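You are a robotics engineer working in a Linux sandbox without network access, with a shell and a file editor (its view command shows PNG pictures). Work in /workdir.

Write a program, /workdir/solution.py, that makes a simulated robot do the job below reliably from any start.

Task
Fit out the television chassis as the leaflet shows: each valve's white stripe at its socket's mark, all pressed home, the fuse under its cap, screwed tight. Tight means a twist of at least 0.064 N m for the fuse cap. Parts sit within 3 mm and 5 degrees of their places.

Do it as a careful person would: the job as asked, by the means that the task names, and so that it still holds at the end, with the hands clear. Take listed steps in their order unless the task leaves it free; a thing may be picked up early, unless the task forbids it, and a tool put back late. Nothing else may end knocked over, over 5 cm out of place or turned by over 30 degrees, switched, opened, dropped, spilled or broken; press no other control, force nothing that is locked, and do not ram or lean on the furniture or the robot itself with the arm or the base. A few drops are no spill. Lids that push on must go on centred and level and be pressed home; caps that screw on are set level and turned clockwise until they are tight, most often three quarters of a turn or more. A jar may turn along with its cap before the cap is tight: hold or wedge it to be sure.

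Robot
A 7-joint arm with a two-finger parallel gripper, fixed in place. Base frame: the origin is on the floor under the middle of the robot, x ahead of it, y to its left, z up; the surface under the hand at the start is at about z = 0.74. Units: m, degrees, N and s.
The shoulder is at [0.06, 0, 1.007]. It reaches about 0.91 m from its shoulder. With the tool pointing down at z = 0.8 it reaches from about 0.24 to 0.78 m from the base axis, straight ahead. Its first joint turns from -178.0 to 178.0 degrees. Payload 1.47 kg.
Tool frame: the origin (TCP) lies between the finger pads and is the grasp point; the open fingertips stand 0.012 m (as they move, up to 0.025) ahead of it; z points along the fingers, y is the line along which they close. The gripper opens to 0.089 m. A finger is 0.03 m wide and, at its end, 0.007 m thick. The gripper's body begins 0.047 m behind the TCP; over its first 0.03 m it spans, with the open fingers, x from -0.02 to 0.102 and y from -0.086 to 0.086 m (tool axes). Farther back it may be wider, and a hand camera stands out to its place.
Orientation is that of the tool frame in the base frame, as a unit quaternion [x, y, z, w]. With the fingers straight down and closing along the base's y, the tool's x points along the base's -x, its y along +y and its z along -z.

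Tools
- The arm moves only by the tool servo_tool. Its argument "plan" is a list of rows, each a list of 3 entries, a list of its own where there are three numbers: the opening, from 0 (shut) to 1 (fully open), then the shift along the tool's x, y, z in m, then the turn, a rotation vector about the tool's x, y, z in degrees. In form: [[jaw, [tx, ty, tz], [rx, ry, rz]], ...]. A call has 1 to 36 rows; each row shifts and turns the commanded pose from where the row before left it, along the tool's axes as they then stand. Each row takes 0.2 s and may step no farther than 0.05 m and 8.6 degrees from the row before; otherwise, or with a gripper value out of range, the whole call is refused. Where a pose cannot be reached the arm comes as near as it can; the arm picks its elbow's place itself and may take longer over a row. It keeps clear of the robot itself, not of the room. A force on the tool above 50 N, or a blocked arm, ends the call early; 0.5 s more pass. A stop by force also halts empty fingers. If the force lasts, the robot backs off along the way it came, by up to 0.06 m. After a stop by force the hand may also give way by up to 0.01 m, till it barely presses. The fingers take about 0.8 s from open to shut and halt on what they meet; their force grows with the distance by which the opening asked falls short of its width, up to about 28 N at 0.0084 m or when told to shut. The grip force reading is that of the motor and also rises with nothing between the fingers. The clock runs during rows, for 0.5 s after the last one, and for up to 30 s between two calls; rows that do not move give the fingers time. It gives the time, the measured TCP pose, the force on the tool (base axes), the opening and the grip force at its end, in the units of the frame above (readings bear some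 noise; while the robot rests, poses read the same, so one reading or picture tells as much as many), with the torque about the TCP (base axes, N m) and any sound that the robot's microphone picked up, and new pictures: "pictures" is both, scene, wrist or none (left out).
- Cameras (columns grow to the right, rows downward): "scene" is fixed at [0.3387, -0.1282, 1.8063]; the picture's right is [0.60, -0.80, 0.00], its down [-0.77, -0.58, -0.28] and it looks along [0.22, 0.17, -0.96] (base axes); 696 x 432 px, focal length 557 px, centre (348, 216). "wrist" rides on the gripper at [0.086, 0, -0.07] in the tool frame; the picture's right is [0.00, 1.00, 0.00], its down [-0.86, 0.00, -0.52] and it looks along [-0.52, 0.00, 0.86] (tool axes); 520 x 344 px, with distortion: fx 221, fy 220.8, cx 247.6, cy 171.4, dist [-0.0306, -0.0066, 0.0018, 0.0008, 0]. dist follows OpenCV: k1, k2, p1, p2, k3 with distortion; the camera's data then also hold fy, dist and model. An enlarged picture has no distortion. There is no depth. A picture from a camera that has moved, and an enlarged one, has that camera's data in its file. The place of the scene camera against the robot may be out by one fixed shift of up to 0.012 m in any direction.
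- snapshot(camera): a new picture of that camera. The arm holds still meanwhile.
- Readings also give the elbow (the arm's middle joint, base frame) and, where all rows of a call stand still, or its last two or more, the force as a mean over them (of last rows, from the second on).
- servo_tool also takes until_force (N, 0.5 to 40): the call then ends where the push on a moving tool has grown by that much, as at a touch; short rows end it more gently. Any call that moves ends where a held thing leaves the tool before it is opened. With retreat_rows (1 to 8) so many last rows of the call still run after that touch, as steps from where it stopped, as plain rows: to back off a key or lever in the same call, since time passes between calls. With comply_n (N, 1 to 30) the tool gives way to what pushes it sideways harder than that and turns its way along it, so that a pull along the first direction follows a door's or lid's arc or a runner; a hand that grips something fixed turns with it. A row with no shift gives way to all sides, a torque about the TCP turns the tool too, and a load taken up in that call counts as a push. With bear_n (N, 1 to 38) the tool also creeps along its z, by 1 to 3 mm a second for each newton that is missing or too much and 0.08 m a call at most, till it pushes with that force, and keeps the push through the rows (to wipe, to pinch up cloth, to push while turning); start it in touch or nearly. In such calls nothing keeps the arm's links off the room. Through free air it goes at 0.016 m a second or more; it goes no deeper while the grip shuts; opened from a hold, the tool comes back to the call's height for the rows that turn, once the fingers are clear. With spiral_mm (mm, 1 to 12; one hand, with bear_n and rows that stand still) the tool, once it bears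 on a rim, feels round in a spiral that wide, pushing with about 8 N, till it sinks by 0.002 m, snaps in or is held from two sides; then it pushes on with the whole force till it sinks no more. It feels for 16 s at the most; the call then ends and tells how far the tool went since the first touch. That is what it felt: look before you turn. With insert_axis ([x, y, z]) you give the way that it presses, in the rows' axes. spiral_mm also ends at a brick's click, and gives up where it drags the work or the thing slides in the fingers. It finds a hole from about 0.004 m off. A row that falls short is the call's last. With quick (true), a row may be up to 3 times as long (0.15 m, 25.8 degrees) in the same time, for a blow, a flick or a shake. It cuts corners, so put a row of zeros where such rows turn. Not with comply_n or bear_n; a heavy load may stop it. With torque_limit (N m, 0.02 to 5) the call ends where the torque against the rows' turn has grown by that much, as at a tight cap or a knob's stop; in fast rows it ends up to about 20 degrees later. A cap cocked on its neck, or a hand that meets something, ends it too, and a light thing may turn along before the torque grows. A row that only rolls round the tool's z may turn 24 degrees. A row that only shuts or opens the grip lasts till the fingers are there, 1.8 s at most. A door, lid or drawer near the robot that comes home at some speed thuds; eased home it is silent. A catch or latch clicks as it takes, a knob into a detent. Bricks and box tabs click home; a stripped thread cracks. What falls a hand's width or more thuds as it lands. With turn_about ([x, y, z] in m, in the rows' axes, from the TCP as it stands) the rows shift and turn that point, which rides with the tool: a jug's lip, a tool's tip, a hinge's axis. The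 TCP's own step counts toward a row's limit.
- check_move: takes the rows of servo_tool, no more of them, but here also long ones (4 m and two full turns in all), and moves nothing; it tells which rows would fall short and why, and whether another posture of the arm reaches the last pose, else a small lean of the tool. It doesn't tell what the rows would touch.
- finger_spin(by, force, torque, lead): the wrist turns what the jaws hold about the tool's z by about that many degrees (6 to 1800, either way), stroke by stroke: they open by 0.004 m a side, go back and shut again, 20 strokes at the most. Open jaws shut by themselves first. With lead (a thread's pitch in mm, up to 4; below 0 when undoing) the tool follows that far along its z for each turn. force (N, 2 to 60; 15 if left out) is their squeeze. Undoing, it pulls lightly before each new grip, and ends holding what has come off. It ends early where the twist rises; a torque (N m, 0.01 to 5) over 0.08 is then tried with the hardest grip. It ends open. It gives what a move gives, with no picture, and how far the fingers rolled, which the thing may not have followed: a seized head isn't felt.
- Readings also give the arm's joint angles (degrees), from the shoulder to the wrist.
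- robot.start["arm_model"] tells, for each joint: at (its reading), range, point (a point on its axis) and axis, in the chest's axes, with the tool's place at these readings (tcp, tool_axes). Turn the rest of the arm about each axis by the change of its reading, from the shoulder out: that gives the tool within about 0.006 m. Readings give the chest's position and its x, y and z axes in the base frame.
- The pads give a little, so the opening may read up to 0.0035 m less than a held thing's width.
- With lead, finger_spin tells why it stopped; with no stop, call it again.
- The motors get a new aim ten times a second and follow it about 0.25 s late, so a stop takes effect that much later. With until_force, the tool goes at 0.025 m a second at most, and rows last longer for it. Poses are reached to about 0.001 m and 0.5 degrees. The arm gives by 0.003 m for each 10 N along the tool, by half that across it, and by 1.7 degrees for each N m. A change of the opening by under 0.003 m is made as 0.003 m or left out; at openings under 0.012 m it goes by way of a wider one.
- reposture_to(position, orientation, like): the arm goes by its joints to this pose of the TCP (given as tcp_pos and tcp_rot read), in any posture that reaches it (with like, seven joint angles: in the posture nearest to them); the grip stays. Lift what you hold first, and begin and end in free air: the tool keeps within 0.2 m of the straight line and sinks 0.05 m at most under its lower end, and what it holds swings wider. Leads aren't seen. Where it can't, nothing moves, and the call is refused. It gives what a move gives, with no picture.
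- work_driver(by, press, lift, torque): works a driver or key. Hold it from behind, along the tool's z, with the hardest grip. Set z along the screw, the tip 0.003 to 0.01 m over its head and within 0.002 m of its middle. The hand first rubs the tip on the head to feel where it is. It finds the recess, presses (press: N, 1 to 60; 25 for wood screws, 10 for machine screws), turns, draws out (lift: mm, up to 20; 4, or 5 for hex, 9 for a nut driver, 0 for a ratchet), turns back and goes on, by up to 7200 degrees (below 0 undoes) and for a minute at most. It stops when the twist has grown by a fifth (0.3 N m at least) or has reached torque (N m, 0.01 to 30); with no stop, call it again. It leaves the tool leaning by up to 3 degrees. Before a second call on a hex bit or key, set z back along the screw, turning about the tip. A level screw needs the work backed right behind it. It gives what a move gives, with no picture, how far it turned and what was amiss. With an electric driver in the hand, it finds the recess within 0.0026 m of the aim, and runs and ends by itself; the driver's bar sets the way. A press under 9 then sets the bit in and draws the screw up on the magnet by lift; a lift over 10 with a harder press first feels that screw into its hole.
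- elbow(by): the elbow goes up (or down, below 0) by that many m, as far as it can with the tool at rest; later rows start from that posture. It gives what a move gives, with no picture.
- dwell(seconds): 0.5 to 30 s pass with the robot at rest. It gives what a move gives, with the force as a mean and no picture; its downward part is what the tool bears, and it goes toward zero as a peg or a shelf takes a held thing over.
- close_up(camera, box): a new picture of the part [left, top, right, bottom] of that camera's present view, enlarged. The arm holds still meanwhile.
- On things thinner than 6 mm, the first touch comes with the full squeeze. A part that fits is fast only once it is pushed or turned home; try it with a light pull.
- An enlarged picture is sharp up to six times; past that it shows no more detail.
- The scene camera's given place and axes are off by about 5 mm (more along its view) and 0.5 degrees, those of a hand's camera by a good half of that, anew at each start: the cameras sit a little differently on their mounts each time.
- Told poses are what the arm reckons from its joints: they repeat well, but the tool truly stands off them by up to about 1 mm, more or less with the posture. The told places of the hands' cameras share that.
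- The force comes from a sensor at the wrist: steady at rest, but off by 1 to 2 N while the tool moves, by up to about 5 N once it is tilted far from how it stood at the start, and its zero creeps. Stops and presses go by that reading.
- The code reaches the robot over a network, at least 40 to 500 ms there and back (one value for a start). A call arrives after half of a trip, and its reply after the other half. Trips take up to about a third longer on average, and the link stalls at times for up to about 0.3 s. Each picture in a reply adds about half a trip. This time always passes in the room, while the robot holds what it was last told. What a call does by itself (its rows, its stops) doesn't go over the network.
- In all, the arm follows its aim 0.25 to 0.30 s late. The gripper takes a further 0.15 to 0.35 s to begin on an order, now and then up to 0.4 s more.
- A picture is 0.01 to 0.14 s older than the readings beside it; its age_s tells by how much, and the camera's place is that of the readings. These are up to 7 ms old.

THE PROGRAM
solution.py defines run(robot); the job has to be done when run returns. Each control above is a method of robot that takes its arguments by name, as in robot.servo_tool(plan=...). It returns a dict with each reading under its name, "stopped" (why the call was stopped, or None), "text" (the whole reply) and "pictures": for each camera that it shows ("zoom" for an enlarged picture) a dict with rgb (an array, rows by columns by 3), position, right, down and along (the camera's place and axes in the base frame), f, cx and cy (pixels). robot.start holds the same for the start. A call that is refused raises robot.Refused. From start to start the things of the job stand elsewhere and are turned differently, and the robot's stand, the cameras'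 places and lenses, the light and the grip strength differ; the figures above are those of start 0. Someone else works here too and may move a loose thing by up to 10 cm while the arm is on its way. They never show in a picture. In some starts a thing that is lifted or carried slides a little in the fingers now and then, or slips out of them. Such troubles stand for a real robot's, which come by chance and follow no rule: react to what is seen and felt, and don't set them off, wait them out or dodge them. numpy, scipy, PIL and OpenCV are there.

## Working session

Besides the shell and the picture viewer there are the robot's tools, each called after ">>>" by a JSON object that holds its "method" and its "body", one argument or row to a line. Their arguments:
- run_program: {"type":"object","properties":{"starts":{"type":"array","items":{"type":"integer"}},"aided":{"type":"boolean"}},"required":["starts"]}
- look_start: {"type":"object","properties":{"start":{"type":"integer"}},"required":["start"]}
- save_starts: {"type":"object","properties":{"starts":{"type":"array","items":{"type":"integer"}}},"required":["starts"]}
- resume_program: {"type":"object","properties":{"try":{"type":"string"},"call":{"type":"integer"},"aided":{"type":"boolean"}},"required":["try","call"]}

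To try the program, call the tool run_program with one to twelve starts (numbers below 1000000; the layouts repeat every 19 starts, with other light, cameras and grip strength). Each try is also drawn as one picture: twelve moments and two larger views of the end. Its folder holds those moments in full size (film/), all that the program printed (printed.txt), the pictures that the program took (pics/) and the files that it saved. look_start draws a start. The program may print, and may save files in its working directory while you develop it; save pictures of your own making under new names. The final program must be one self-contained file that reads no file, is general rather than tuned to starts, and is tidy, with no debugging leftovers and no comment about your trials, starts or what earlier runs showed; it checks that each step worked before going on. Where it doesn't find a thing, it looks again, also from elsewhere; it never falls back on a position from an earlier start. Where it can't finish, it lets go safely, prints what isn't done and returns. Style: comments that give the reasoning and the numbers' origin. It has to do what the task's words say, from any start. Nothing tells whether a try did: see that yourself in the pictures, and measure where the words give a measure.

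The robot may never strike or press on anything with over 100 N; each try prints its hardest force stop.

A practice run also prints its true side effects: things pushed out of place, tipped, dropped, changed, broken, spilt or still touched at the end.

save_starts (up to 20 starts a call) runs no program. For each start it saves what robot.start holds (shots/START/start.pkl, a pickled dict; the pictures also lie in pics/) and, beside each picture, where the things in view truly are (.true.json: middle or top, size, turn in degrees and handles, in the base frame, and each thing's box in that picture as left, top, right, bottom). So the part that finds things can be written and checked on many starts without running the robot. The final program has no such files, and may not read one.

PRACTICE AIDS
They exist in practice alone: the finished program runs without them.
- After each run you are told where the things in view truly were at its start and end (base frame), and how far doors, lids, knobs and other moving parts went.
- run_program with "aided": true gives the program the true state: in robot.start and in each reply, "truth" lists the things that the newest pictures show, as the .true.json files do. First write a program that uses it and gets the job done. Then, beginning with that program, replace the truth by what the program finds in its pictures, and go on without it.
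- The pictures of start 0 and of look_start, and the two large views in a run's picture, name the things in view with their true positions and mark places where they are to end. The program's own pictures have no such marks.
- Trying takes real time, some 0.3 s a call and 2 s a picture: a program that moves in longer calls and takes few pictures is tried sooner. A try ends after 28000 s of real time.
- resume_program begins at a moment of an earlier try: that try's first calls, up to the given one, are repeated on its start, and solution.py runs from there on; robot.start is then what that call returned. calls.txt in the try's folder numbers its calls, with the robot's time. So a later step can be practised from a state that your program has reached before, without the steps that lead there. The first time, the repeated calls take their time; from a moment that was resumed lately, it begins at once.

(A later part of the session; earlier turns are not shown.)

```bash
cd /workdir; cat src/10_head.py src/20_model.py
```

```text
"""Fit out the television chassis in the order of its leaflet.

The program keeps a model of the bench: every fixture and part is a rigid shape with a pose.
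Poses come from the wrist camera alone, by fitting the shapes' edges to several pictures.
Grasps and paths are checked against that model. Each part is looked at, picked up, looked at
in the hand, pressed home by force readings, and looked at again. A part that cannot go
straight to its place is first set down in a better pose.

Lengths are in metres and angles in degrees, except in the shape tables, which are in mm.
"""
import copy
import functools
import itertools

import cv2
import numpy as np
from scipy.ndimage import binary_dilation
from scipy.spatial.transform import Rotation

MM = 1e-3
X, Y, Z = np.eye(3)


class Trouble(Exception):
    """A step did not work. The caller lets go safely, looks again and tries anew."""


# ---------------------------------------------------------------------------------------------
# Geometry
# ---------------------------------------------------------------------------------------------

def norm(v):
    return np.linalg.norm(v, axis=-1)


def unit(v):
    v = np.asarray(v, float)
    return v / np.maximum(norm(v), 1e-12)[..., None]


def dot(a, b):
    return np.einsum("...i,...i->...", a, b)


def cross(a, b):
    """Like np.cross, but several times faster on small arrays."""
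    a, b = np.asarray(a), np.asarray(b)
    return a[..., [1, 2, 0]] * b[..., [2, 0, 1]] - a[..., [2, 0, 1]] * b[..., [1, 2, 0]]


def rotation(vector):
    """Rotation matrices of rotation vectors (radians)."""
    vector = np.asarray(vector, float)
    return Rotation.from_rotvec(vector.reshape(-1, 3)).as_matrix().reshape(vector.shape + (3,))


def rotation_vector(R):
    return Rotation.from_matrix(R.reshape(-1, 3, 3)).as_rotvec().reshape(R.shape[:-1])


def turn(axis, degrees):
    return rotation(np.radians(degrees)[..., None] * axis)


def swing(a, b):
    """The shortest rotation that takes the direction a to b."""
    return rotation(unit(cross(a, b)) * np.radians(angle(a, b))[..., None])


def angle(a, b):
    return np.degrees(np.arccos(np.clip(dot(unit(a), unit(b)), -1, 1)))


def azimuth(v):
    return np.degrees(np.arctan2(v[..., 1], v[..., 0]))


def heading(degrees):
    return turn(Z, degrees)[..., 0]


def wrap(degrees):
    return (degrees + 180) % 360 - 180


def grid(*axes):
    """All combinations of the values, one to a row."""
    return np.stack(np.meshgrid(*axes, indexing="ij"), -1).reshape(-1, len(axes))


def pose(R, p):
    """4 x 4 poses from rotations and positions; batches broadcast."""
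    R, p = np.asarray(R), np.asarray(p)
    T = np.zeros(np.broadcast_shapes(R.shape[:-2], p.shape[:-1]) + (4, 4))
    T[..., :3, :3], T[..., :3, 3], T[..., 3, 3] = R, p, 1
    return T


def shift(p):
    return pose(np.eye(3), p)


def inverse(T):
    R = np.swapaxes(T[..., :3, :3], -1, -2)
    return pose(R, -(R @ T[..., :3, 3:])[..., 0])


def apply(T, points):
    """Points (n, 3) under poses (..., 4, 4), giving (..., n, 3)."""
    return np.atleast_2d(points) @ np.swapaxes(T[..., :3, :3], -1, -2) + T[..., None, :3, 3]


def nudge(T, move, spin, about):
    """The pose T turned by the rotation vector spin about a point, then moved."""
    R = rotation(spin)
    return pose(R, about + move - R @ about) @ T


class Solids:
    """A set of boxes and cylinders; each is a pose, three half sizes and a flag for round."""

    def __init__(self, poses, half, round_):
        self.poses = np.reshape(poses, (-1, 4, 4))
        self.half = np.reshape(half, (-1, 3))
        self.round = np.asarray(round_, bool)

    @staticmethod
    def join(sets):
        return Solids(*(np.concatenate(column) for column in
                        zip(*((s.poses, s.half, s.round) for s in sets))))

    def placed(self, T):
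        return Solids(T @ self.poses, self.half, self.round)

    def only(self, keep):
        return Solids(self.poses[keep], self.half[keep], self.round[keep])

    def outlines(self):
        """Sixteen points round each solid, whose hull encloses it."""
        octagon = heading(np.arange(22.5, 360, 45)) * 1.08
        ring = np.where(self.round[:, None, None], octagon, np.sign(octagon))
        return apply(self.poses, np.concatenate([ring - Z, ring + Z], 1) * self.half[:, None])

    def skin(self, spacing):
        """Points all over the surfaces."""
        found = []
        for T, half, round_ in zip(self.poses, self.half, self.round):
            cube = grid(*(np.linspace(-1, 1, int(2 * h / spacing) + 2) for h in half))
            cube = cube[np.abs(cube).max(1) == 1]
            if round_:
                cube[:, :2] = unit(cube[:, :2]) * np.abs(cube[:, :2]).max(1, keepdims=True)
            found.append(apply(T, cube * half))
        return np.concatenate(found)

    def distances(self, points):
        """Signed distance of each point (n, 3) from each solid, as (solids, n)."""
        local = np.abs(apply(inverse(self.poses), points))
        over = local - self.half[:, None]
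        over[self.round, :, :2] = (np.hypot(local[self.round, :, 0], local[self.round, :, 1])
                                   - self.half[self.round, :1])[..., None] * [1, 0] - [0, 1]
        outside = np.maximum(over, 0)
        deepest = np.maximum(np.maximum(over[..., 0], over[..., 1]), over[..., 2])
        return np.sqrt(dot(outside, outside)) + np.minimum(deepest, 0)

    def near(self, points, radius):
        return self.only(self.distances(points).min(1) < radius)

    def hide(self, points, eye, own=False):
        """Which points a solid hides from the eye. Solids are shrunk by 1 mm so that they do
        not hide their own faces. A shape's own solids only enclose it, so one that holds the
        point is looked through."""
        if not len(points) or not len(self.half):
            return np.zeros(len(points), bool)
        half = np.maximum(self.half - MM, 0.2 * MM)[:, None]
        back = inverse(self.poses)
        start = apply(back, points)
        ray = apply(back, eye) - start + 1e-12
        ends = (-half - start) / ray, (half - start) / ray
        enter, leave = np.minimum(*ends).max(-1), np.maximum(*ends).min(-1)
        a, b = dot(ray[..., :2], ray[..., :2]), dot(ray[..., :2], start[..., :2])
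        c = dot(start[..., :2], start[..., :2]) - half[..., 0] ** 2
        root = np.sqrt(np.maximum(b * b - a * c, 0))
        enter = np.where(self.round[:, None], np.maximum(enter, (-b - root) / a), enter)
        leave = np.where(self.round[:, None], np.minimum(leave, (-b + root) / a), leave)
        return ((0 < (enter if own else leave)) & (enter < leave) & (enter < 1)).any(0)

    def top(self, points, floor):
        """Height of the highest upright solid over each point, or floor where there is none."""
        local = np.abs(apply(inverse(self.poses), points))
        over = (local[..., :2] <= self.half[:, None, :2]).all(-1)
        return np.where(over, (self.poses[:, 2, 3] + self.half[:, 2])[:, None], floor).max(0)


# ---------------------------------------------------------------------------------------------
# The kit: colours and shapes
# ---------------------------------------------------------------------------------------------

# Mean and spread of log(red / green), log(blue / green) and log brightness, measured in
# pictures against the chassis's grey and the light nearby, so that cast and shadows drop out.
# Shiny surfaces have several rows, as they mirror lamp, room or mat.
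COLOURS = (
    ("table", (0.06, -0.075, 0.05), (0.022, 0.022, 0.15)),
    ("mat", (-0.29, -0.11, -0.65), (0.04, 0.03, 0.25)),
    ("wood", (0.20, -0.22, -0.03), (0.04, 0.05, 0.18)),
    ("chassis", (0.0, 0.0, 0.08), (0.012, 0.015, 0.15)),
    ("metal", (0.0, 0.095, 0.50), (0.025, 0.022, 0.30)),
    ("metal", (0.03, 0.075, 0.12), (0.028, 0.04, 0.18)),
    ("metal", (-0.07, 0.01, -0.35), (0.06, 0.04, 0.20)),
    ("mirror", (0.0, 0.09, -0.46), (0.025, 0.07, 0.20)),
    ("mirror", (-0.03, 0.11, -0.05), (0.02, 0.028, 0.36)),
    ("glass", (0.0, 0.07, -0.69), (0.028, 0.046, 0.37)),
    ("glass", (0.02, -0.04, -0.52), (0.03, 0.05, 0.36)),
    ("black", (0.02, 0.08, -0.85), (0.03, 0.04, 0.35)),
    ("brown", (0.45, -0.22, -0.57), (0.08, 0.11, 0.30)),
    ("red", (1.0, 0.02, -0.55), (0.18, 0.05, 0.25)),
    ("blue", (-0.29, 0.62, -0.33), (0.07, 0.08, 0.20)),
    ("cream", (0.07, -0.14, 0.33), (0.02, 0.025, 0.20)),
    ("gold", (0.23, -0.52, -0.12), (0.05, 0.09, 0.30)),
    ("white", (0.03, 0.02, 0.35), (0.025, 0.025, 0.20)),
)
COLOUR_NAMES = list(dict.fromkeys(row[0] for row in COLOURS))
GROUNDS = 4  # the first four colours are what parts lie on


class Shape:
    """A rigid shape as the camera and the planner need it. Built in mm, kept in m.

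    edges:  point, tangent, the normals of the two faces that meet there, and whether the edge
            is sharp (seen whenever one face is) or smooth (seen only as part of the outline)
    paint:  point, normal, area and colour of patches of the surface
    solids: boxes and cylinders that enclose it
    """
    FACETS = 32  # round things as 32-gons are true to 0.1 mm

    def __init__(self, spacing=4):
        self.spacing = spacing
        self.edges, self.paint = np.zeros((0, 13)), np.zeros((0, 8))
        self.solids = Solids([], [], [])

    def add_edges(self, points, tangent, face, other_face, sharp):
        columns = np.broadcast_arrays(points * MM, tangent, face, other_face)
        rows = np.concatenate(columns, -1).reshape(-1, 12)
        self.edges = np.r_[self.edges, np.c_[rows, np.full(len(rows), sharp)]]

    def add_paint(self, points, normal, area, colour):
        rows = np.concatenate(np.broadcast_arrays(points * MM, normal), -1).reshape(-1, 6)
        extra = [area / len(rows), COLOUR_NAMES.index(colour)]
        self.paint = np.r_[self.paint, np.c_[rows, np.tile(extra, (len(rows), 1))]]

    def between(self, a, b, spacing):
        count = max(1, round(float(norm(np.subtract(b, a))) / spacing))
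        return np.linspace(a, b, 2 * count + 1)[1::2]

    def solid(self, low, high, round_=False):
        low, high = np.array(low) * MM, np.array(high) * MM
        self.solids = Solids.join([self.solids,
                                   Solids(shift((low + high) / 2), abs(high - low) / 2, [round_])])
        return self

    def rod(self, radius, bottom, top, at=(0, 0)):
        return self.solid((at[0] - radius, at[1] - radius, bottom),
                          (at[0] + radius, at[1] + radius, top), True)

    def lathe(self, *profile, at=(0, 0)):
        """A surface of revolution. The profile runs outward and upward; each entry is radius,
        height, whether that ring is sharp, and the colour from there to the next ring."""
        def revolve(r, z, count, phase=0.0):
            return heading((np.arange(count) + phase) * 360 / count) * r + z * Z

        centre = np.array([*at, 0])
        rings = np.array([entry[:2] for entry in profile], float)
        slopes = unit(np.diff(rings, axis=0))
        normals = np.c_[slopes[:, 1], -slopes[:, 0]]
        for k, (r, z, sharp, colour) in enumerate(profile):
            count = int(np.clip(2 * np.pi * r / 2.5, 12, self.FACETS))
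            if r > 0 and sharp is not None:
                sides = normals[max(k - 1, 0)], normals[min(k, len(normals) - 1)]
                self.add_edges(centre + revolve(r, z, count), cross(Z, revolve(1, 0, count)),
                               revolve(*sides[0], count), revolve(*sides[1], count), sharp)
            if k == len(normals):
                break
            length = norm(rings[k + 1] - rings[k])
            if abs(slopes[k, 1]) > 0.3 and length > 2.5:
                for r, z in self.between(rings[k], rings[k + 1], self.spacing):
                    self.add_edges(centre + revolve(r, z, self.FACETS),
                                   revolve(*slopes[k], self.FACETS),
                                   revolve(*normals[k], self.FACETS, -0.5),
                                   revolve(*normals[k], self.FACETS, 0.5), False)
            if colour:
                bands = self.between(rings[k], rings[k + 1], 2 * self.spacing)
                for n, (r, z) in enumerate(bands):
                    count = 10 if r > 6 else 5
                    self.add_paint(centre + revolve(r, z, count, n / 2),
                                   revolve(*normals[k], count, n / 2),
                                   2 * np.pi * r * length / len(bands), colour)
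        return self

    def ring(self, radius, height, at=(0, 0)):
        """A circle drawn on a face that looks up."""
        return self.lathe((radius, height, True, None), (0, height, None, None), at=at)

    def label(self, low, high, height):
        """A rectangle drawn on a face that looks up."""
        corners = [np.array([x, y, height]) for x, y in
                   (low, (high[0], low[1]), high, (low[0], high[1]))]
        for a, b in zip(corners, corners[1:] + corners[:1]):
            self.add_edges(self.between(a, b, 2), unit(b - a), Z, Z, True)
        return self

    def box(self, low, high, colour=None, bevel=0.0, sharp=True):
        """A box; the outline of a bevelled one lies a little inside its corners."""
        centre, half = np.add(low, high) / 2, np.subtract(high, low) / 2
        for along, u, v in ((X, Y, Z), (Y, Z, X), (Z, X, Y)):
            for a, b in itertools.product((u, -u), (v, -v)):
                middle, reach = centre + (a + b) * (half - 0.2 * bevel), along * (half - bevel)
                self.add_edges(self.between(middle - reach, middle + reach, self.spacing),
                               along, a, b, sharp)
            spots = [self.between(-w * half, w * half, 2 * self.spacing) for w in (u, v)]
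            for face in (along, -along) if colour else ():
                self.add_paint(centre + face * half + spots[0][:, None] + spots[1], face,
                               4 * (u @ half) * (v @ half), colour)
        return self.solid(low, high)


def valve(base, radius, shoulder, top):
    """A valve; height 0 is the underside of its base, below which the spigot reaches 12 mm."""
    glass = [(13.5, 21, None, "glass"), (radius, 28, False, "glass")] if radius > 15 else \
        [(radius, 21, None, "glass")]
    return (Shape()
            .lathe((0, 0, None, None), (14.3, 0, True, base), (14.3, 20, True, None),
                   (13.5, 21, None, None))
            .lathe(*glass, (radius - 0.2, shoulder, False, "mirror"),
                   (0.82 * radius, top - 3.4, False, "mirror"),
                   (0.4 * radius, top, False, "mirror"), (0, top, None, None))
            .rod(4, -12, 0).rod(14.5, 0, 21).rod(radius, 25 if radius > 15 else 21, top - 3)
            .rod(0.8 * radius, top - 3, top))


def cup(colour, radius, height, chamfer, bore, hole=0):
    """A cap or can, open below, perhaps with a hole in its top."""
    return (Shape(min(4, height / 6))
            .lathe((0, 0, None, None), (bore, 0, True, colour), (radius, 0, True, colour),
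                   (radius, height - chamfer, False, colour),
                   (radius - chamfer, height, True, colour), (hole, height, True, None))
            .rod(radius, 0, height))


def selector():
    shape = Shape(3).box((-7, -14, 0), (7, 14, 20), "blue", 2, False)
    for pin in ((0, -8), (0, 8)):
        shape.rod(2, -10, 0, pin).lathe((0, -10, None, None), (1.2, -10, False, None),
                                        (2, -8.8, False, "gold"), (2, 0, None, None), at=pin)
    return shape


class Kind:
    """A kind of part.

    span:    heights on its axis between which the fingers may hold it
    width:   what the closed fingers then measure
    mouth:   how far above its pressed place it would land on the rim of its seat
    push:    the force that seats it (N): a fifth or more above that at which it snaps in
    ring:    radius and height of a circle that shows on one end only, if colours do not tell
    """

    def __init__(self, name, shape, count, span, width, mouth, push, ring=None):
        self.name, self.shape, self.count, self.push = name, shape, count, push
        self.ring = ring and Shape().lathe(
            *[(ring[0], ring[1], True, None), (0, ring[1], None, None)] if ring[1] else
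            [(0, 0, None, None), (ring[0], 0, True, None)])
        self.span, self.width, self.mouth = np.array(span) * MM, width * MM, mouth * MM
        solids = shape.solids
        self.bottom = (solids.poses[:, 2, 3] - solids.half[:, 2]).min()
        self.top = (solids.poses[:, 2, 3] + solids.half[:, 2]).max()
        self.middle = (self.bottom + self.top) / 2 * Z
        self.size = np.hypot((self.top - self.bottom) / 2, solids.half[:, :2].max())


# Sizes are measured in close-ups; heights of seats and snap forces by touch.
TALL = Kind("tall valve", valve("brown", 14.5, 68, 77), 2, (2, 68), 29, 12, 27)
SHORT = Kind("short valve", valve("black", 13.5, 46, 55), 4, (2, 46), 28.5, 12, 27)
FAT = Kind("fat valve", valve("red", 19, 68, 77.5).rod(4, 77, 86).lathe(
    (4, 78, None, "white"), (4, 85, False, "white"), (3.2, 86, True, "white"),
    (0, 86, None, None)), 1, (28, 68), 38, 12, 27)
CAN = Kind("screening can", cup("metal", 18.7, 73, 1.6, 18, hole=7.8), 4, (2, 71), 38, 11, 15,
           (7.8, 73))
TOP_CAP = Kind("top cap", cup("white", 9, 16, 1.2, 5.2), 1, (0, 14.5), 18, 9.3, 15, (5.2, 0))
FUSE_CAP = Kind("fuse cap", cup("red", 10.9, 22, 0.7, 8.2), 1, (0, 20.5), 22, 4.5, 3, (8.2, 0))
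KNOB = Kind("knob", Shape(3).lathe(
    (0, 0, None, None), (3.5, 0, True, "cream"), (15, 0, True, "cream"),
    (15, 16, False, "cream"), (14.2, 17, True, "cream"), (7, 19.5, True, "gold"),
    (0, 19.5, None, None)).rod(15, 0, 17).rod(10, 17, 19), 2, (0, 16), 30, 14, 22, (7, 19.5))
FUSE = Kind("fuse", Shape(2).lathe(
    (0, 0, None, "white"), (3.15, 0, True, None), (3.15, 6, None, "white"), (3.15, 26, None, None),
    (3.15, 32, True, "white"), (0, 32, None, None)).rod(3.15, 0, 32), 1, (0, 32), 6.3, 22, 4)
SELECTOR = Kind("voltage selector", selector(), 1, (1.5, 18.5), 28, 10, 22)
VALVES = (TALL, FAT, SHORT)
KINDS = (*VALVES, CAN, TOP_CAP, FUSE_CAP, KNOB, FUSE, SELECTOR)

# The chassis's frame: the middle of its top, x toward the back row, so that the marks lie
# toward -x of their sockets. Seats are (x, y, height of the seated part's underside).
SEATS = {
    TALL: [(66, -145, 12), (66, -79, 12)],
    FAT: [(66, 7, 12)],
    SHORT: [(-2, y, 12) for y in (-145, -79, -11, 57)],
    CAN: [(-2, y, 1.5) for y in (-145, -79, -11, 57)],
    TOP_CAP: [(66, 7, 88.9)],
    SELECTOR: [(-66, 57, 11)],
    FUSE: [(-55, 132, 1)],
    FUSE_CAP: [(-55, 132, 15.3)],
    KNOB: [(-66, -138, 3.5), (-66, -63, 3.5)],
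}
THREAD = 3.5 * MM  # how far the fuse cap sinks from its first touch till it is tight
CHASSIS_HEIGHT, MAT_HEIGHT, WOOD_HEIGHT = 37 * MM, 8 * MM, 14 * MM
RACK_HOLES = grid((-95, -31, 33, 97), (-35, 35), [0])
RACK_LEDGES = grid((-63, 1, 65), (-45, 45), [0])  # free flat places near an edge
CHASSIS_LEDGES = [(-76, -100, 0), (-76, -20, 0), (-76, 10, 0), (-76, 97, 0), (-35, -150, 0)]
FUSE_HOLES = grid((-31, 31), [0], [-14])  # the block has one; which end is not known beforehand


def chassis_shape():
    shape = Shape(15).box((-95, -167, -37), (95, 167, 0), bevel=2.5, sharp=False)
    shape.box((35, 82, 0), (75, 157, 57.5)).solid((20, 97, 0), (90, 142, 50))  # transformer
    shape.spacing = 4
    for kind, colour in ((TALL, "brown"), (FAT, "red"), (SHORT, "black")):
        for x, y, _ in SEATS[kind]:
            shape.rod(16, 0, 12, (x, y)).lathe(
                (16.1, 0, True, colour), (16.1, 11, False, None), (15, 12, None, colour),
                (5.5, 12, None, None), at=(x, y))
            shape.label((x - 15, y - 1.7), (x - 10.6, y + 1.7), 12.2)
            shape.label((x - 27.5, y - 1.6), (x - 19.4, y + 1.6), 0.2)
    x, y, _ = SEATS[SELECTOR][0]
    shape.box((x - 11, y - 18, 0), (x + 11, y + 18, 11))
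    shape.ring(2.3, 11, (x, y - 8)).ring(2.3, 11, (x, y + 8))
    at = SEATS[FUSE][0][:2]
    shape.rod(11, 0, 17, at).rod(7.3, 17, 23, at).ring(3.55, 20.8, at).lathe(
        (11, 0, True, "black"), (11, 15.8, False, "black"), (7.3, 15.8, None, None), at=at)
    for x, y, _ in SEATS[KNOB]:
        shape.rod(8, 0, 3, (x, y)).rod(3, 3, 17, (x, y)).lathe(
            (3, 4, None, None), (3, 14, None, None), at=(x, y))
    for x, y in grid((-88, -40, 32), (-158, -110, -45, 25, 85)):
        shape.add_paint(np.array([x, y, 0]), Z, 800, "chassis")
    return shape


def rack_shape():
    shape = Shape(10).box((-125, -65, -14), (125, 65, 0))
    for hole in RACK_HOLES:
        shape.ring(10.25, 0, hole[:2])
    return shape


CHASSIS, RACK = chassis_shape(), rack_shape()
MAT = Shape(20).box((-135, -365, -8), (135, 365, 0))
BLOCK = Shape(6).box((-50, -23, -14), (50, 23, 0))
TABLE = Shape().solid((-450, -1200, -100), (800, 1200, 0))
# The leaflet is an A3 board on a wedge. Its frame: the middle of its lower edge, x up along the board.
LEAFLET = Shape(15).box((0, -210, -3), (300, 210, 0)).solid((0, -210, -250), (300, 210, 0))
LEAFLET_SLOPE = 60
LEAFLET_CORNERS = np.array([(x, y, z) for x, z in ((0, 0), (300, 0), (95, -165))
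                            for y in (-212, 212)]) * MM


class Body:
    """A shape at a pose. For a part, kind is set, and seat once it has been put there."""

    def __init__(self, shape, T, kind=None):
        self.shape, self.T, self.kind = shape, T, kind
        self.seat, self.rating, self.views, self.keyed = None, 0, [], False

    @property
    def axis(self):
        return self.T[:3, 2]

    @property
    def middle(self):
        return apply(self.T, self.kind.middle if self.kind else np.zeros(3))[0]

    @property
    def solids(self):
        return self.shape.solids.placed(self.T)

    def flipped(self):
        """The same part with its ends exchanged."""
        centre = np.average(self.shape.paint[:, 2], weights=self.shape.paint[:, 6])
        return part_at(self.kind, self.T @ pose(turn(Y, 180), 2 * centre * Z))


def part_at(kind, T):
    return Body(kind.shape, T, kind)


def solids_of(bodies):
    return Solids.join([TABLE.solids.only([])] + [body.solids for body in bodies])
```

```bash
cd /workdir; cat src/30_vision.py
```

```text
# ---------------------------------------------------------------------------------------------
# Seeing: pictures, and shapes fitted to them
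# ---------------------------------------------------------------------------------------------

class Optics:
    """What all pictures share: the error of the camera's mount (a shift and a rotation vector
    in the camera's axes), the hue of the chassis's grey, the colours against that, and the
    bodies that carry each ground colour, once they are known."""

    def __init__(self):
        self.mount = np.zeros(6)
        self.grey = np.zeros(2)
        self.colours = np.array([row[1:] for row in COLOURS], np.float32)
        self.grounds = {}


class View:
    """An enlarged (and so undistorted) wrist picture; in_front holds the hand's own solids."""

    def __init__(self, picture, optics, in_front):
        self.optics, self.in_front = optics, in_front
        self.size = np.array(np.shape(picture["rgb"])[1::-1]) // 2 * 2
        self.rgb = np.asarray(picture["rgb"])[:self.size[1], :self.size[0]]
        self.f = picture["f"]
        self.centre = np.array([picture["cx"], picture["cy"]]) - 0.5  # pixel centres are whole
        self.told_eye = np.array(picture["position"])
        self.told_axes = np.array([picture["right"], picture["down"], picture["along"]])
        self.contrast = self.shares = None
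        self.remount()
        self.ignore([])

    def remount(self):
        self.eye = self.told_eye + self.optics.mount[:3] @ self.told_axes
        self.axes = rotation(self.optics.mount[3:]).T @ self.told_axes

    def project(self, points):
        local = (points - self.eye) @ self.axes.T
        return self.centre + self.f * local[..., :2] / np.maximum(local[..., 2:], MM)

    def on_plane(self, pixels, height):
        ray = np.c_[(pixels - self.centre) / self.f, np.ones(len(pixels))] @ self.axes
        return self.eye + ray * (height - self.eye[2]) / np.minimum(ray[:, 2:], -0.01)

    def shows(self, points, border=3):
        pixels = self.project(points)
        return ((pixels > border) & (pixels < self.size - border)).all(-1)

    def sample(self, image, pixels):
        """Values of an image of this view's size at pixels (rows, columns, 2)."""
        return cv2.remap(image, pixels.astype(np.float32), None, cv2.INTER_LINEAR,
                         borderMode=cv2.BORDER_REPLICATE)

    def gradients(self):
        """Products gxx, gxy, gyy of the colour's gradient against the brightness nearby, in
        units of a weak edge: three times the grain, or 2 % a pixel. The offset of 20 keeps the
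        grain of dark parts from counting."""
        if self.contrast is None:
            image = cv2.GaussianBlur(self.rgb.astype(np.float32), (0, 0), 0.9)
            level = cv2.blur(cv2.blur(image, (9, 9)), (9, 9)) + 20
            gx, gy = (cv2.Sobel(image, -1, *order, scale=1 / 8) / level
                      for order in ((1, 0), (0, 1)))
            products = np.dstack([dot(gx, gx), dot(gx, gy), dot(gy, gy)])
            grain = np.median(products[::4, ::4, 0] + products[::4, ::4, 2])
            self.contrast = products / np.float32(max(9 * grain, 0.02 ** 2))
        return self.contrast

    def hues(self):
        """log(red / green), log(blue / green) and log brightness, at half the resolution."""
        small = cv2.resize(self.rgb.astype(np.float32), None, fx=0.5, fy=0.5,
                           interpolation=cv2.INTER_AREA)
        r, g, b = np.moveaxis(np.log(cv2.GaussianBlur(small, (0, 0), 0.6) + 4), -1, 0)
        grey = self.optics.grey
        return np.dstack([r - g - grey[0], b - g - grey[1], (r + g + b) / 3]).astype(np.float32)

    def cover(self, outlines):
        """A half-resolution mask of where the hulls of these sets of points show."""
        mask = np.zeros(self.size[::-1] // 2, np.uint8)
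        for outline in outlines:
            if ((outline - self.eye) @ self.axes[2]).max() > 0.02:
                corners = np.clip(self.project(outline) / 2, -5000, 5000).astype(np.int32)
                cv2.fillConvexPoly(mask, cv2.convexHull(corners), 1)
        return mask > 0

    def possible_grounds(self):
        """For each ground colour, a mask of where it may show, with two pixels to spare."""
        masks = [np.ones(self.size[::-1] // 2, bool)] * GROUNDS
        for name, bodies in self.optics.grounds.items():
            mask = self.cover(body.solids.outlines()[0] for body in bodies)
            masks[COLOUR_NAMES.index(name)] = binary_dilation(mask, iterations=2)
            if name == "mat":
                masks[COLOUR_NAMES.index("table")] = binary_dilation(~mask, iterations=2)
        return masks

    def features(self, possible):
        """The hues, with brightness taken against the light that falls on the ground nearby."""
        hues = self.hues()
        light = weight = 0
        for (mean, spread), where in zip(self.optics.colours[:GROUNDS], possible):
            off = (hues[..., :2] - mean[:2]) / spread[:2]
            match = np.exp(-dot(off, off) / 4) * where + np.float32(1e-4)
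            light, weight = light + match * (hues[..., 2] - mean[2]), weight + match
        blur = 0.1 * self.f / 2 / 4  # a tenth of a radian: some 3 cm on the bench
        both = cv2.resize(np.dstack([light, weight]), None, fx=0.25, fy=0.25,
                          interpolation=cv2.INTER_AREA)
        both = cv2.resize(cv2.GaussianBlur(both, (0, 0), blur), hues.shape[1::-1])
        hues[..., 2] -= both[..., 0] / both[..., 1]
        return hues

    def colour_shares(self):
        """For each pixel and colour, its chance (0 to 255). A part's colour competes only with
        the ground's, since parts share their colours; a ground colour competes with all."""
        if self.shares is None:
            possible = self.possible_grounds()
            features = self.features(possible)
            likely = np.zeros(features.shape[:2] + (len(COLOUR_NAMES),), np.float32)
            for (name, *_), (mean, spread) in zip(COLOURS, self.optics.colours):
                off = (features - mean) / spread
                density = (1 + dot(off, off) / 6) ** -4.5 / spread.prod()  # Student's t
                likely[..., COLOUR_NAMES.index(name)] += density
            likely[..., :GROUNDS] *= np.dstack(possible)
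            rivals = likely + likely[..., :GROUNDS].sum(-1, keepdims=True) + 12  # 12: any colour
            rivals[..., :GROUNDS] = likely.sum(-1, keepdims=True) + 12
            self.shares = (255 * likely / rivals).astype(np.uint8)
        return self.shares

    def cells(self, points):
        """Row and column of points in the half-resolution images."""
        pixels = ((self.project(points) + 0.5) / 2).astype(int)
        pixels = np.clip(pixels, 0, self.size // 2 - 1)
        return pixels[..., 1], pixels[..., 0]

    def ignore(self, outlines):
        """Let the colours of known things, and of the hand, not count in a search."""
        self.counts = ~self.cover([*outlines, *self.in_front.outlines()])

    def sees(self, points, solids):
        """Which points lie in the picture with nothing in front of them."""
        seen = self.shows(points)
        if seen.any():
            solids = Solids.join([solids, self.in_front])
            centre = points[seen].mean(0)
            radius = norm(points[seen] - centre).max() + 0.02
            solids = solids.near(np.linspace(centre, self.eye, 12), radius)
            seen[seen] = ~solids.hide(points[seen], self.eye)
        return seen


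COARSE = (4, 3, 3, 2, 2, 1.5, 1, 1, 0.7, 0.5)  # search widths (mm) from a guess some 5 mm off
FINE = (1.5, 1, 1, 0.7, 0.5, 0.4, 0.3, 0.3)
FLAT = np.eye(6)[[0, 1, 5]]  # motions of a thing that stays on its level
LEVEL = np.eye(6)[[0, 1, 2, 5]]
UPRIGHT = np.eye(6)[:3]


def visible_edges(body, view, others):
    """Indices of the body's edge points that the view shows."""
    edges, eye = body.shape.edges, apply(inverse(body.T), view.eye)[0]
    rays = unit(eye - edges[:, :3])
    first, second = dot(rays, edges[:, 6:9]), dot(rays, edges[:, 9:12])
    drawn = np.where(edges[:, 12] > 0, np.maximum(first, second) > 0.1, first * second < 0)
    chosen = np.flatnonzero(drawn & (np.abs(dot(rays, edges[:, 3:6])) < 0.95))
    chosen = chosen[view.sees(apply(body.T, edges[chosen, :3]), others)]
    if len(body.shape.solids.half) > 1:
        chosen = chosen[~body.shape.solids.hide(edges[chosen, :3], eye, own=True)]
    return chosen


def match_edges(body, view, chosen, spread):
    """Search the picture across each edge point for an edge that runs the same way.

    Returns the points, the directions searched, the offsets found along them and their
    support (0 to 1). Edges near the expected place count more, by a bell of that spread.
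    """
    edges = body.shape.edges[chosen]
    points = apply(body.T, edges[:, :3])
    tangents = edges[:, 3:6] @ body.T[:3, :3].T
    across = unit(cross(points - view.eye, tangents))
    pixels = view.project(points)
    normal = unit(view.project(points + 0.1 * MM * tangents) - pixels)[:, ::-1] * [-1, 1]
    scale = dot(view.project(points + 0.1 * MM * across) - pixels, normal) / (0.1 * MM)
    spread = np.maximum(spread * np.abs(scale), 0.7)[:, None]  # now in pixels
    reach = int(min(2.5 * spread.max() + 2, 45))
    steps = np.arange(-reach, reach + 1.0)
    g = view.sample(view.gradients(), pixels[:, None] + steps[:, None] * normal[:, None])
    nx, ny = normal[:, :1], normal[:, 1:]
    power = np.maximum(g[..., 0] * nx * nx + 2 * g[..., 1] * nx * ny + g[..., 2] * ny * ny, 0)
    strength = np.sqrt(power)
    aligned = np.maximum(power - 3 * (g[..., 0] + g[..., 2] - power), 0)[:, 1:-1]
    before, here, after = strength[:, :-2], strength[:, 1:-1], strength[:, 2:]
    peak = (here > before) & (here >= after)
    where = steps[1:-1] + peak * (after - before) / np.maximum(4 * here - 2 * (before + after), 1e-6)
    weight = peak * aligned / (aligned + 1) * np.exp(-0.5 * (where / spread) ** 2)
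    pull = weight * np.sqrt(here)  # between two edges, lean toward the stronger
    offsets = dot(pull, where) / (pull.sum(1) + 1e-9) / scale
    return points, across, offsets, weight.max(1)


def fit(body, views, others, spreads, free=None, with_mount=False):
    """Move the body till its edges lie on those of the pictures, from coarse to fine (mm).

    free: rows (move, spin) that span the motions allowed; all six if left out.
    with_mount: also correct the camera's mount, which needs views from all round.
    """
    free = np.eye(6) if free is None else np.array(free, float)
    count = len(free) + 6 * with_mount
    arm = max(0.015, body.shape.solids.half.max())
    damping = 0.3 * np.r_[free ** 2 @ np.repeat([1, arm ** 2], 3), np.repeat([0.03, 0.002], 3)]
    for step, spread in enumerate(spreads):
        if step % 3 == 0:
            chosen = [visible_edges(body, view, others) for view in views]
        normal, pull = np.diag(damping[:count]), np.zeros(count)
        for view, indices in zip(views, chosen):
            if len(indices):
                points, across, offsets, weights = match_edges(body, view, indices, spread * MM)
                J = np.c_[across, cross(points - body.middle, across)] @ free.T
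                if with_mount:
                    J = np.c_[J, -across @ view.axes.T,
                              -cross(points - view.eye, across) @ view.axes.T]
                normal += (J.T * weights) @ J
                pull += (J.T * weights) @ offsets
        # Soft matches pull only part of the way, so each step is lengthened.
        change = 1.4 * np.linalg.solve(normal, pull)
        motion = change[:len(free)] @ free
        body.T = nudge(body.T, motion[:3], motion[3:], body.middle)
        if with_mount:
            views[0].optics.mount += change[-6:]
            for view in views:
                view.remount()
    return body


def edge_support(body, views, others, spread=0.5):
    """The support of every edge point that the views show."""
    found = [match_edges(body, view, chosen, spread * MM)[3] for view in views
             for chosen in [visible_edges(body, view, others)] if len(chosen)]
    return np.concatenate(found) if found else np.zeros(1)


def find_stripe(valve_, views, others):
    """The angle by which a standing valve's stripe lies off its -x, and how far round the base
    from the camera it was seen; None if no view shows it.

    The stripe is 14 degrees wide and at least half as bright again as the base on both sides.
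    A millimetre across the view makes 4 degrees, so the valve is refitted in each view alone.
    """
    normals = heading(np.arange(360.0) + 180)
    points = 14.6 * MM * normals + np.arange(5, 17, 2)[:, None, None] * MM * Z
    found = []
    for view in views:
        toward = view.eye - valve_.T[:3, 3]
        across = np.r_[unit(cross(Z, toward)), 0, 0, 0]
        T = fit(part_at(valve_.kind, valve_.T), [view], others, FINE, [across]).T
        spots = apply(T, points.reshape(-1, 3))
        seen = view.sees(spots, others).reshape(-1, 360).mean(0) > 0.6
        green = view.sample(view.rgb[..., 1], view.project(spots).reshape(-1, 360, 2))
        level = np.log(np.median(green, axis=0) + 8)
        rise = np.roll(level, -3) - np.roll(level, 3)
        aside = angle(normals @ T[:3, :3].T, toward * [1, 1, 0])
        score = np.minimum(np.roll(rise, 7), -np.roll(rise, -7))
        score *= np.roll(seen, 10) * np.roll(seen, -10) * (aside < 62)
        if score.max() > 0.3 and angle(toward, Z) > 20:
            span = score.argmax() + np.arange(-13, 14)
            bright = level[span % 360] - max(level[span[[0, -1]] % 360])
            bright = np.clip(bright / bright.max(), 0.25, 0.75) - 0.25
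            found.append((aside[score.argmax()], wrap(np.average(span, weights=bright))))
    return min(found)[::-1] if found else None


def colour_match(shape, poses, views):
    """For each pose, the share of the shape's picture that has the right colour, less a part
    for such colour 4 mm outside its outline. Patches that do not count weigh a
    little against it, so that a glimpse is not taken for a match."""
    paint, edges = shape.paint, shape.edges[::len(shape.edges) // 130 * 2 + 1]
    colours = paint[:, 7].astype(int)
    outward, own = edges[:, 6:9] + edges[:, 9:12], np.unique(colours)
    centres = apply(poses, paint[:, :3].mean(0))[:, 0]
    sums = np.zeros((4, len(poses)))

    def add(row, which, points, weights, values):
        points = (poses[which, :3, :3] @ points[..., None])[..., 0] + poses[which, :3, 3]
        cells = view.cells(points)
        counts = view.counts[cells] * view.shows(points)
        sums[row] += np.bincount(which, weights * counts * values(cells) / 255, len(poses))
        sums[row + 1] += np.bincount(which, weights * (0.15 + 0.85 * counts), len(poses))

    for view in views:
        shown = np.flatnonzero(view.shows(centres, 10))
        for some in np.array_split(shown, len(shown) // 3000 + 1) if len(shown) else ():
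            shares = view.colour_shares()
            toward = (unit(view.eye - centres[some])[:, None] @ poses[some, :3, :3])[:, 0]
            facing = toward @ paint[:, 3:6].T
            rows, spots = np.nonzero(facing > 0.25)
            add(0, some[rows], paint[spots, :3], facing[rows, spots] * paint[spots, 6],
                lambda cells: shares[(*cells, colours[spots])])
            rows, spots = np.nonzero((toward @ edges[:, 6:9].T) * (toward @ edges[:, 9:12].T) < 0.04)
            aside = cross(cross(toward[rows], outward[spots]), toward[rows])
            add(2, some[rows], edges[spots, :3] + 4 * MM * unit(aside), 1,
                lambda cells: shares[cells][:, own].max(1))
    inside, outside = sums[::2] / np.maximum(sums[1::2], 1e-9)
    return inside * (1 - 0.7 * outside)


def mosaic(views, points, colours, unseen=0.0):
    """How far each point looks like one of the colours, as a mean over the views."""
    numbers = [COLOUR_NAMES.index(colour) for colour in colours]
    total, count = np.full(len(points), 1e-9 * unseen), np.full(len(points), 1e-9)
    for view in views:
        shown = np.flatnonzero(view.shows(points))
        shown = shown[view.counts[view.cells(points[shown])]]
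        shares = view.colour_shares()[view.cells(points[shown])]
        total[shown] += np.minimum(shares[:, numbers].sum(1) / 255, 1)
        count[shown] += 1
    return total / count


def median_hue(views, points):
    return np.median(np.concatenate([view.hues()[view.cells(points[view.shows(points)])][:, :2]
                                     for view in views]), axis=0)
```

```bash
cd /workdir; cat src/40_bench.py
```

```text
# ---------------------------------------------------------------------------------------------
# The model of the bench, and how its things are found in pictures
# ---------------------------------------------------------------------------------------------

SIZE_CLASSES = (FAT, TALL, SHORT, CAN), (SELECTOR, KNOB, FUSE_CAP), (TOP_CAP,), (FUSE,)


def rest_turns(kind):
    """Orientations that a loose part may have: on either end, lying, or propped up."""
    turns = [np.eye(3), turn(Y, 180)]
    for tilt, step in ((90, 15), (28, 45), (62, 45)):
        turns += [turn(Z, a) @ turn(Y, tilt) for a in range(0, 360, step)]
    if kind is SELECTOR:  # the only part that is not round
        turns += [turn(Z, a) for a in range(20, 180, 20)]
        turns += [turn(Z, a) @ turn(Y, 180) for a in range(20, 180, 20)]
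        turns += [turn(Z, a) @ turn(X, 90) for a in range(0, 360, 20)]
    return np.array(turns)


def lowest(kind, R):
    """How far the part reaches below its middle in the orientations R."""
    solids = kind.shape.solids
    up = R[..., 2, None, :]
    lean = np.hypot(up[..., 0], up[..., 1])
    across = np.where(solids.round, solids.half[:, 0] * lean,
                      dot(np.abs(up[..., :2]), solids.half[:, :2]))
    along = dot(up, kind.middle - solids.poses[:, :3, 3]) + np.abs(up[..., 2]) * solids.half[:, 2]
    return (across + along).max(-1)


def overlap(a, b):
    """Whether two parts claim the same room: the core of one lies inside the other."""
    def inside(one, other):
        core = np.linspace(one.kind.bottom + 4 * MM, one.kind.top - 4 * MM, 9)[:, None] * Z
        return other.solids.distances(apply(one.T, core)).min() < -1.5 * MM
    return norm(a.middle - b.middle) < a.kind.size + b.kind.size and (inside(a, b) or inside(b, a))


class Guesses:
    """Poses that a part of one kind might have, scored by colour alone."""

    def __init__(self, kind, poses, views):
        scores = colour_match(kind.shape, poses, views)
        self.kind, self.poses, self.scores = kind, poses[scores > 0.3], scores[scores > 0.3]
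        self.middles = apply(self.poses, kind.middle)[:, 0]

    def promise(self):
        return max(self.scores.max(initial=0) - 0.3, 0) * self.kind.size

    def score_near(self, place, views):
        near = (norm(self.middles - place) < 0.1) & (self.scores > 0)
        self.scores[near] = colour_match(self.kind.shape, self.poses[near], views)

    def take(self, place, count):
        """The best few guesses near a place that are unlike each other; they are struck off."""
        for _ in range(count):
            scores = self.scores * (norm(self.middles - place) < 0.025)
            if scores.max(initial=0) <= 0.3:
                return
            best = self.poses[scores.argmax()]
            alike = norm(self.middles - self.middles[scores.argmax()]) < 0.3 * self.kind.size + 2 * MM
            self.scores[alike & (np.abs(self.poses[:, :3, 2] @ best[:3, 2]) > 0.85)] = 0
            yield part_at(self.kind, best)


class Bench:
    """Where everything is believed to be."""

    def __init__(self):
        self.optics = Optics()
        self.chassis = self.table = self.mat = self.rack = self.block = self.leaflet = None
        self.parts = []
        self.bare = np.zeros((0, 3))

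    @property
    def fixtures(self):
        things = self.table, self.mat, self.rack, self.block, self.chassis, self.leaflet
        return [thing for thing in things if thing]

    def solids(self, *without):
        return solids_of(body for body in self.fixtures + self.parts if body not in without)

    def clutter(self, *without):
        """Outlines of the things whose colours could be taken for a part's."""
        return [*self.chassis.solids.outlines()[1:], apply(self.leaflet.T, LEAFLET_CORNERS),
                *solids_of(part for part in self.parts if part not in without).outlines()]

    def seat_pose(self, kind, number):
        return self.chassis.T @ shift(np.array(SEATS[kind][number]) * MM)

    def move_chassis(self, T):
        """Give the chassis a new pose; what is seated on it goes along."""
        for part in self.parts:
            if part.seat is not None:
                part.T = T @ inverse(self.chassis.T) @ part.T
        self.chassis.T = T

    def spot_chassis(self, view, heights):
        """The chassis's pose from one picture, or None. Every red spot is tried as the red
        socket at every turn; colours count against the grey between the sockets."""
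        hues = view.hues()
        paint = CHASSIS.paint[CHASSIS.paint[:, 5] > 0.9]
        colours = paint[:, 7].astype(int)
        plain = colours == COLOUR_NAMES.index("chassis")
        rows = [[row[0] for row in COLOURS].index(COLOUR_NAMES[number]) for number in colours]
        mean, spread = self.optics.colours[rows].transpose(1, 0, 2)
        red = cv2.blur(hues[..., 0] + hues[..., 1], (3, 3))
        rows, columns = np.nonzero(red > max(np.median(red) + 0.4, red.max() - 0.6))
        pixels = 2 * np.c_[columns, rows][::len(rows) // 150 + 1] + 0.5
        socket = np.array(SEATS[FAT][0]) * MM
        turns = turn(Z, np.arange(0, 360, 2.0))[:, None]
        best, best_score = None, 0.45
        for height in heights if len(pixels) else ():
            poses = (pose(turns, view.on_plane(pixels, height + socket[2])) @ shift(-socket))
            poses = poses.reshape(-1, 4, 4)
            seen = hues[view.cells(apply(poses, paint[:, :3]))]
            off = (seen - seen[:, plain].mean(1, keepdims=True) - mean) / spread
            scores = (1 / (1 + dot(off, off) / 12)) @ (paint[:, 6] / paint[:, 6].sum())
            if scores.max() > best_score:
                best, best_score = poses[scores.argmax()], scores.max()
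        return best

    def calibrate(self, views):
        """Fit the chassis and the camera's mount together, then take the grey's hue.
        Returns the mean support of the chassis's edges."""
        nothing = solids_of([])
        fit(self.chassis, views, nothing, (8, 6, 6), LEVEL)
        fit(self.chassis, views, nothing, (6, 5) + COARSE + 2 * FINE, LEVEL, with_mount=True)
        plain = CHASSIS.paint[CHASSIS.paint[:, 7] == COLOUR_NAMES.index("chassis"), :3]
        self.optics.grey += median_hue(views, apply(self.chassis.T, plain))
        self.optics.grounds["chassis"] = [self.chassis]
        top = self.chassis.T[2, 3] - CHASSIS_HEIGHT - MAT_HEIGHT
        self.table = Body(TABLE, shift([0.6, 0, top]))
        return edge_support(self.chassis, views, nothing).mean()

    def area(self, step, centre=None, radius=None):
        """A grid of table points: round a place, or all that lie near enough to the chassis."""
        if centre is None:
            centre, half = self.chassis.middle + 0.035 * X, np.array([0.33, 0.62])
        else:
            half = np.array([radius, radius])
        xy = centre[:2] + grid(*(np.arange(-h, h, step) for h in half))
        return np.c_[xy, np.full(len(xy), self.table.T[2, 3])]

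    def find_outline(self, image, points, half):
        """The pose of the rectangle with the highest values of a map just inside its outline
        and the lowest just outside; x points away from the robot."""
        image = image.reshape(len(np.unique(points[:, 0])), -1).astype(np.float32)
        step = norm(points[1] - points[0])
        reach = int(norm(half) / step) + 4
        offsets = grid(*[np.arange(-reach, reach + 1) * step] * 2)
        best, best_score = None, -np.inf
        for yaw in azimuth(self.chassis.T[:3, 0]) + np.arange(-45, 45, 1.5):
            outside = (np.abs(offsets @ turn(Z, yaw)[:2, :2]) - half).max(1)
            kernel = -np.sign(outside) * (np.abs(outside) < 0.01)
            kernel = (kernel / (kernel > 0).sum()).reshape(2 * reach + 1, -1)
            scores = cv2.filter2D(image, -1, kernel, borderType=cv2.BORDER_REPLICATE)
            if scores.max() > best_score:
                best, best_score = pose(turn(Z, yaw), points[scores.argmax()]), scores.max()
        return best

    def find_fixture(self, shape, views):
        """The mat, rack, block or leaflet, or None."""
        half, slope = shape.solids.half[0, :2], np.eye(4)
        if shape is LEAFLET:  # sought by its lowest strip: what hides the table behind the mat
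            points = self.area(4 * MM) + 4 * MM * Z
            image = 1 - mosaic(views, points, ["table"], unseen=1)
            image[apply(inverse(self.mat.T), points)[:, 0] < MAT.solids.half[0, 0] + 0.01] = 0
            half, slope = np.array([0.02, half[1]]), pose(turn(Y, -LEAFLET_SLOPE), -0.02 * X)
        elif shape is MAT:
            points = self.area(4 * MM) + MAT_HEIGHT * Z
            image = mosaic(views, points, ["mat", "wood"])
        else:
            points = self.area(4 * MM) + (MAT_HEIGHT + WOOD_HEIGHT) * Z
            image = mosaic(views, points, ["wood"])
            if shape is BLOCK:
                image[self.rack.solids.distances(points)[0] < 0.02] = 0
        T = self.find_outline(image, points, half)
        # Things that lie against its ends can mislead the map, so its edges decide lengthwise.
        slides = np.arange(-0.21, 0.21, 0.006) if shape is LEAFLET else [0]
        body = max((Body(shape, T @ slope @ shift(slide * Y)) for slide in slides),
                   key=lambda body: (edge_support(body, views, self.solids(), 4) - 0.3).sum())
        fit(body, views, self.solids(), (8, 6) + COARSE, FLAT)
        return body if edge_support(body, views, self.solids(), 1.5).mean() > 0.35 else None

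    def find_fixtures(self, views):
        """Fill in the fixtures that are still missing; True if all are then known."""
        if not self.mat:  # most of the area is bare table, so the median hue is the table's
            self.optics.colours[0, 0, :2] = median_hue(views, self.area(0.02))
        self.mat = self.mat or self.find_fixture(MAT, views)
        self.rack = self.rack or self.find_fixture(RACK, views)
        self.block = self.block or self.rack and self.find_fixture(BLOCK, views)
        self.leaflet = self.leaflet or self.mat and self.find_fixture(LEAFLET, views)
        if len(self.fixtures) < 6:
            return False
        self.optics.grounds.update(mat=[self.mat], wood=[self.rack, self.block])
        for view in views:
            view.shares = None
        return True

    def find_bare_ground(self, views):
        """Places round which, for 4 cm, the views show nothing but level table or mat."""
        places = self.area(0.03)
        places = places[places[:, 0] > self.chassis.middle[0] - 0.25]  # not by the table's edge
        patches = (places[:, None] + grid(*[np.linspace(-0.04, 0.04, 5)] * 2, [0])).reshape(-1, 3)
        patches[:, 2] = self.mat.solids.top(patches, patches[:, 2])
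        bare = mosaic(views, patches, ["table", "mat"]).reshape(len(places), -1).min(1) > 0.4
        heights = patches[:, 2].reshape(len(places), -1)
        places[:, 2] = heights[:, 0]
        self.bare = places[bare & (np.ptp(heights, axis=1) < MM)]

    def guesses(self, kind, views, centre, radius):
        """Poses in which a part could rest, at all places that show one of its colours."""
        places = self.area(np.clip(kind.width / 6, 2 * MM, 5 * MM), centre, radius)
        places = places[sum(view.shows(places + 0.02 * Z, 15) for view in views) >= 2]
        ground = self.mat.solids.top(places, places[:, 2])
        raised = solids_of([self.rack, self.block, self.chassis]).only([0, 1, 2]).top(places, ground)
        places = np.r_[np.c_[places[:, :2], ground], np.c_[places[:, :2], raised][raised > ground]]
        turns = rest_turns(kind)
        drops = np.round(lowest(kind, turns) / (4 * MM)) * 4 * MM
        colours = {COLOUR_NAMES[int(number)] for number in kind.shape.paint[:, 7]}
        poses = [shift(apply(self.block.T, FUSE_HOLES * MM))[:2 * (kind is FUSE)]]
        for drop in np.unique(drops):
            middles = places + drop * Z
            middles = middles[mosaic(views, middles, colours) > 0.5]
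            if len(middles):
                middles = middles[self.solids().distances(middles).min(0) > 2.5 * MM]
                some = turns[drops == drop, None]
                middles = middles + (lowest(kind, some) - drop)[..., None] * Z
                poses.append((pose(some, middles) @ shift(-kind.middle)).reshape(-1, 4, 4))
        poses = np.concatenate(poses)
        if kind in VALVES:  # upright in the rack, a valve has its spigot down a hole
            poses = poses[(poses[:, 2, 2] < 0.99) | (poses[:, 2, 3] < self.rack.T[2, 3] + 5 * MM)]
        return poses

    def rate(self, part, views, others):
        """How well a part explains the pictures, from 0 to 1: edges and colours both count.
        Pictures in which it has no edge to show say nothing."""
        edges = edge_support(part, views, others)
        return np.sqrt(edges.sum() / (len(edges) + 10)
                       * colour_match(part.shape, part.T[None], views)[0])

    def settle_ends(self, part, views, others, spreads, free=None):
        """Fit a part both ways round; return the better fit and by how much it is better."""
        both = [fit(one, views, others, spreads, free) for one in (part.flipped(), part)]
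        if part.kind.ring:
            votes = [(edge_support(Body(part.kind.ring, one.T), views, others) - 0.38).sum()
                     for one in both]
        else:
            votes = [100 * self.rate(one, views, others) for one in both]
        return both[int(votes[1] >= votes[0])], abs(votes[1] - votes[0])

    def refine(self, part, views):
        """A guess, fitted to the sharpest pictures of it and rated."""
        near = sorted((view for view in views if view.shows(part.middle, 15)),
                      key=lambda view: norm(view.eye - part.middle) / view.f)[:6]
        others = self.solids().near(part.middle[None], 0.25)
        if len(near) < 2:
            part.rating = 0
            return part
        free = LEVEL if abs(part.axis[2]) > 0.9999 else None  # what stands, stays upright
        fit(part, near, others, (4, 3, 2, 1.5) if part.kind.size > 0.02 else (2, 2, 1.5, 1), free)
        if self.rate(part, near, others) > 0.3:
            part, _ = self.settle_ends(part, near, others, COARSE[4:], free)
        part.rating = self.rate(part, near, others) * self.rests(part)
        return part

    def rests(self, part):
        """Whether a pose is possible: touching something, and neither in the table nor in
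        another part. The limits allow for a rough fit."""
        gap = part.middle[2] - lowest(part.kind, part.T[:3, :3]) - self.table.T[2, 3]
        raised = solids_of([self.mat, self.rack, self.block, self.chassis])
        floor = raised.top(part.middle + grid(*[(-0.01, 0.01)] * 2, [0]), self.table.T[2, 3])
        return (-4 * MM < gap < floor.max() - self.table.T[2, 3] + 0.012
                and not any(overlap(part, other) for other in self.parts))

    def missing(self, kind):
        return kind.count - sum(part.kind is kind for part in self.parts)

    def find_parts(self, views, centre=None, radius=None, hint=None):
        """Search the views for missing parts, everywhere or round a place. Returns leads: the
        fits that were not good enough, best first, which may be worth a closer look.

        Large kinds come first and what is found no longer counts, so that a piece of a large
        part is not taken for a small one. At each place, kinds of like size compete, and so
        does the hint, a part as it was last seen.
        """
        def merit(part):
            return (part.rating - 0.35) * part.kind.size ** 0.5

        leads = []
        for kinds in SIZE_CLASSES:
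            for view in views:
                view.ignore(self.clutter())
            pools = [Guesses(kind, self.guesses(kind, views, centre, radius), views)
                     for kind in kinds if self.missing(kind)]
            hints = [hint] if hint and hint.kind in kinds else []
            patience = 12 if centre is None else 2
            while pools and patience:
                lead = max(pools, key=Guesses.promise)
                if not hints and not lead.promise():
                    break
                place = hint.middle if hints else lead.middles[lead.scores.argmax()]
                tried, hints = hints + [part for pool in pools for part in pool.take(place, 3)], []
                part = max((self.refine(part, views) for part in tried), key=merit)
                if part.rating < 0.45:
                    leads.append(part)
                    patience -= 1
                    continue
                self.parts.append(part)
                for view in views:
                    view.ignore(self.clutter())
                pools = [pool for pool in pools if self.missing(pool.kind)]
                for pool in pools:
                    pool.score_near(part.middle, views)
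        return sorted((part for part in leads if part.rating > 0.2), key=merit, reverse=True)

    def polish(self, part, views):
        """Fit a part finely. What leans by under 8 degrees stands flat on something."""
        others = self.solids(part).near(part.middle[None], 0.25)
        fit(part, views, others, FINE)
        if part.kind is FUSE and part.axis[2] < 0:  # its ends are alike
            part.T = part.flipped().T
        up = np.sign(part.axis[2]) * Z
        if angle(part.axis, up) < 8:
            part.T = nudge(part.T, 0, rotation_vector(swing(part.axis, up)), part.middle)
            fit(part, views, others, FINE[3:], LEVEL if part.kind is SELECTOR else UPRIGHT)

    def recognise(self, part, views):
        """Replace a part by what close views show at its place. Returns the part of its kind
        that is there, or None. Loose neighbours that the views show are refitted too."""
        if part in self.parts:
            self.parts.remove(part)
        place, known = part.middle, list(self.parts)
        self.find_parts(views, place, part.kind.size + 0.01, part)
        for other in self.parts:
            if other.seat is None and sum(view.shows(other.middle, 30) for view in views) > 1:
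                self.polish(other, views)
        found = [other for other in self.parts if other not in known and other.kind is part.kind]
        return min(found, key=lambda other: norm(other.middle - place), default=None)
```

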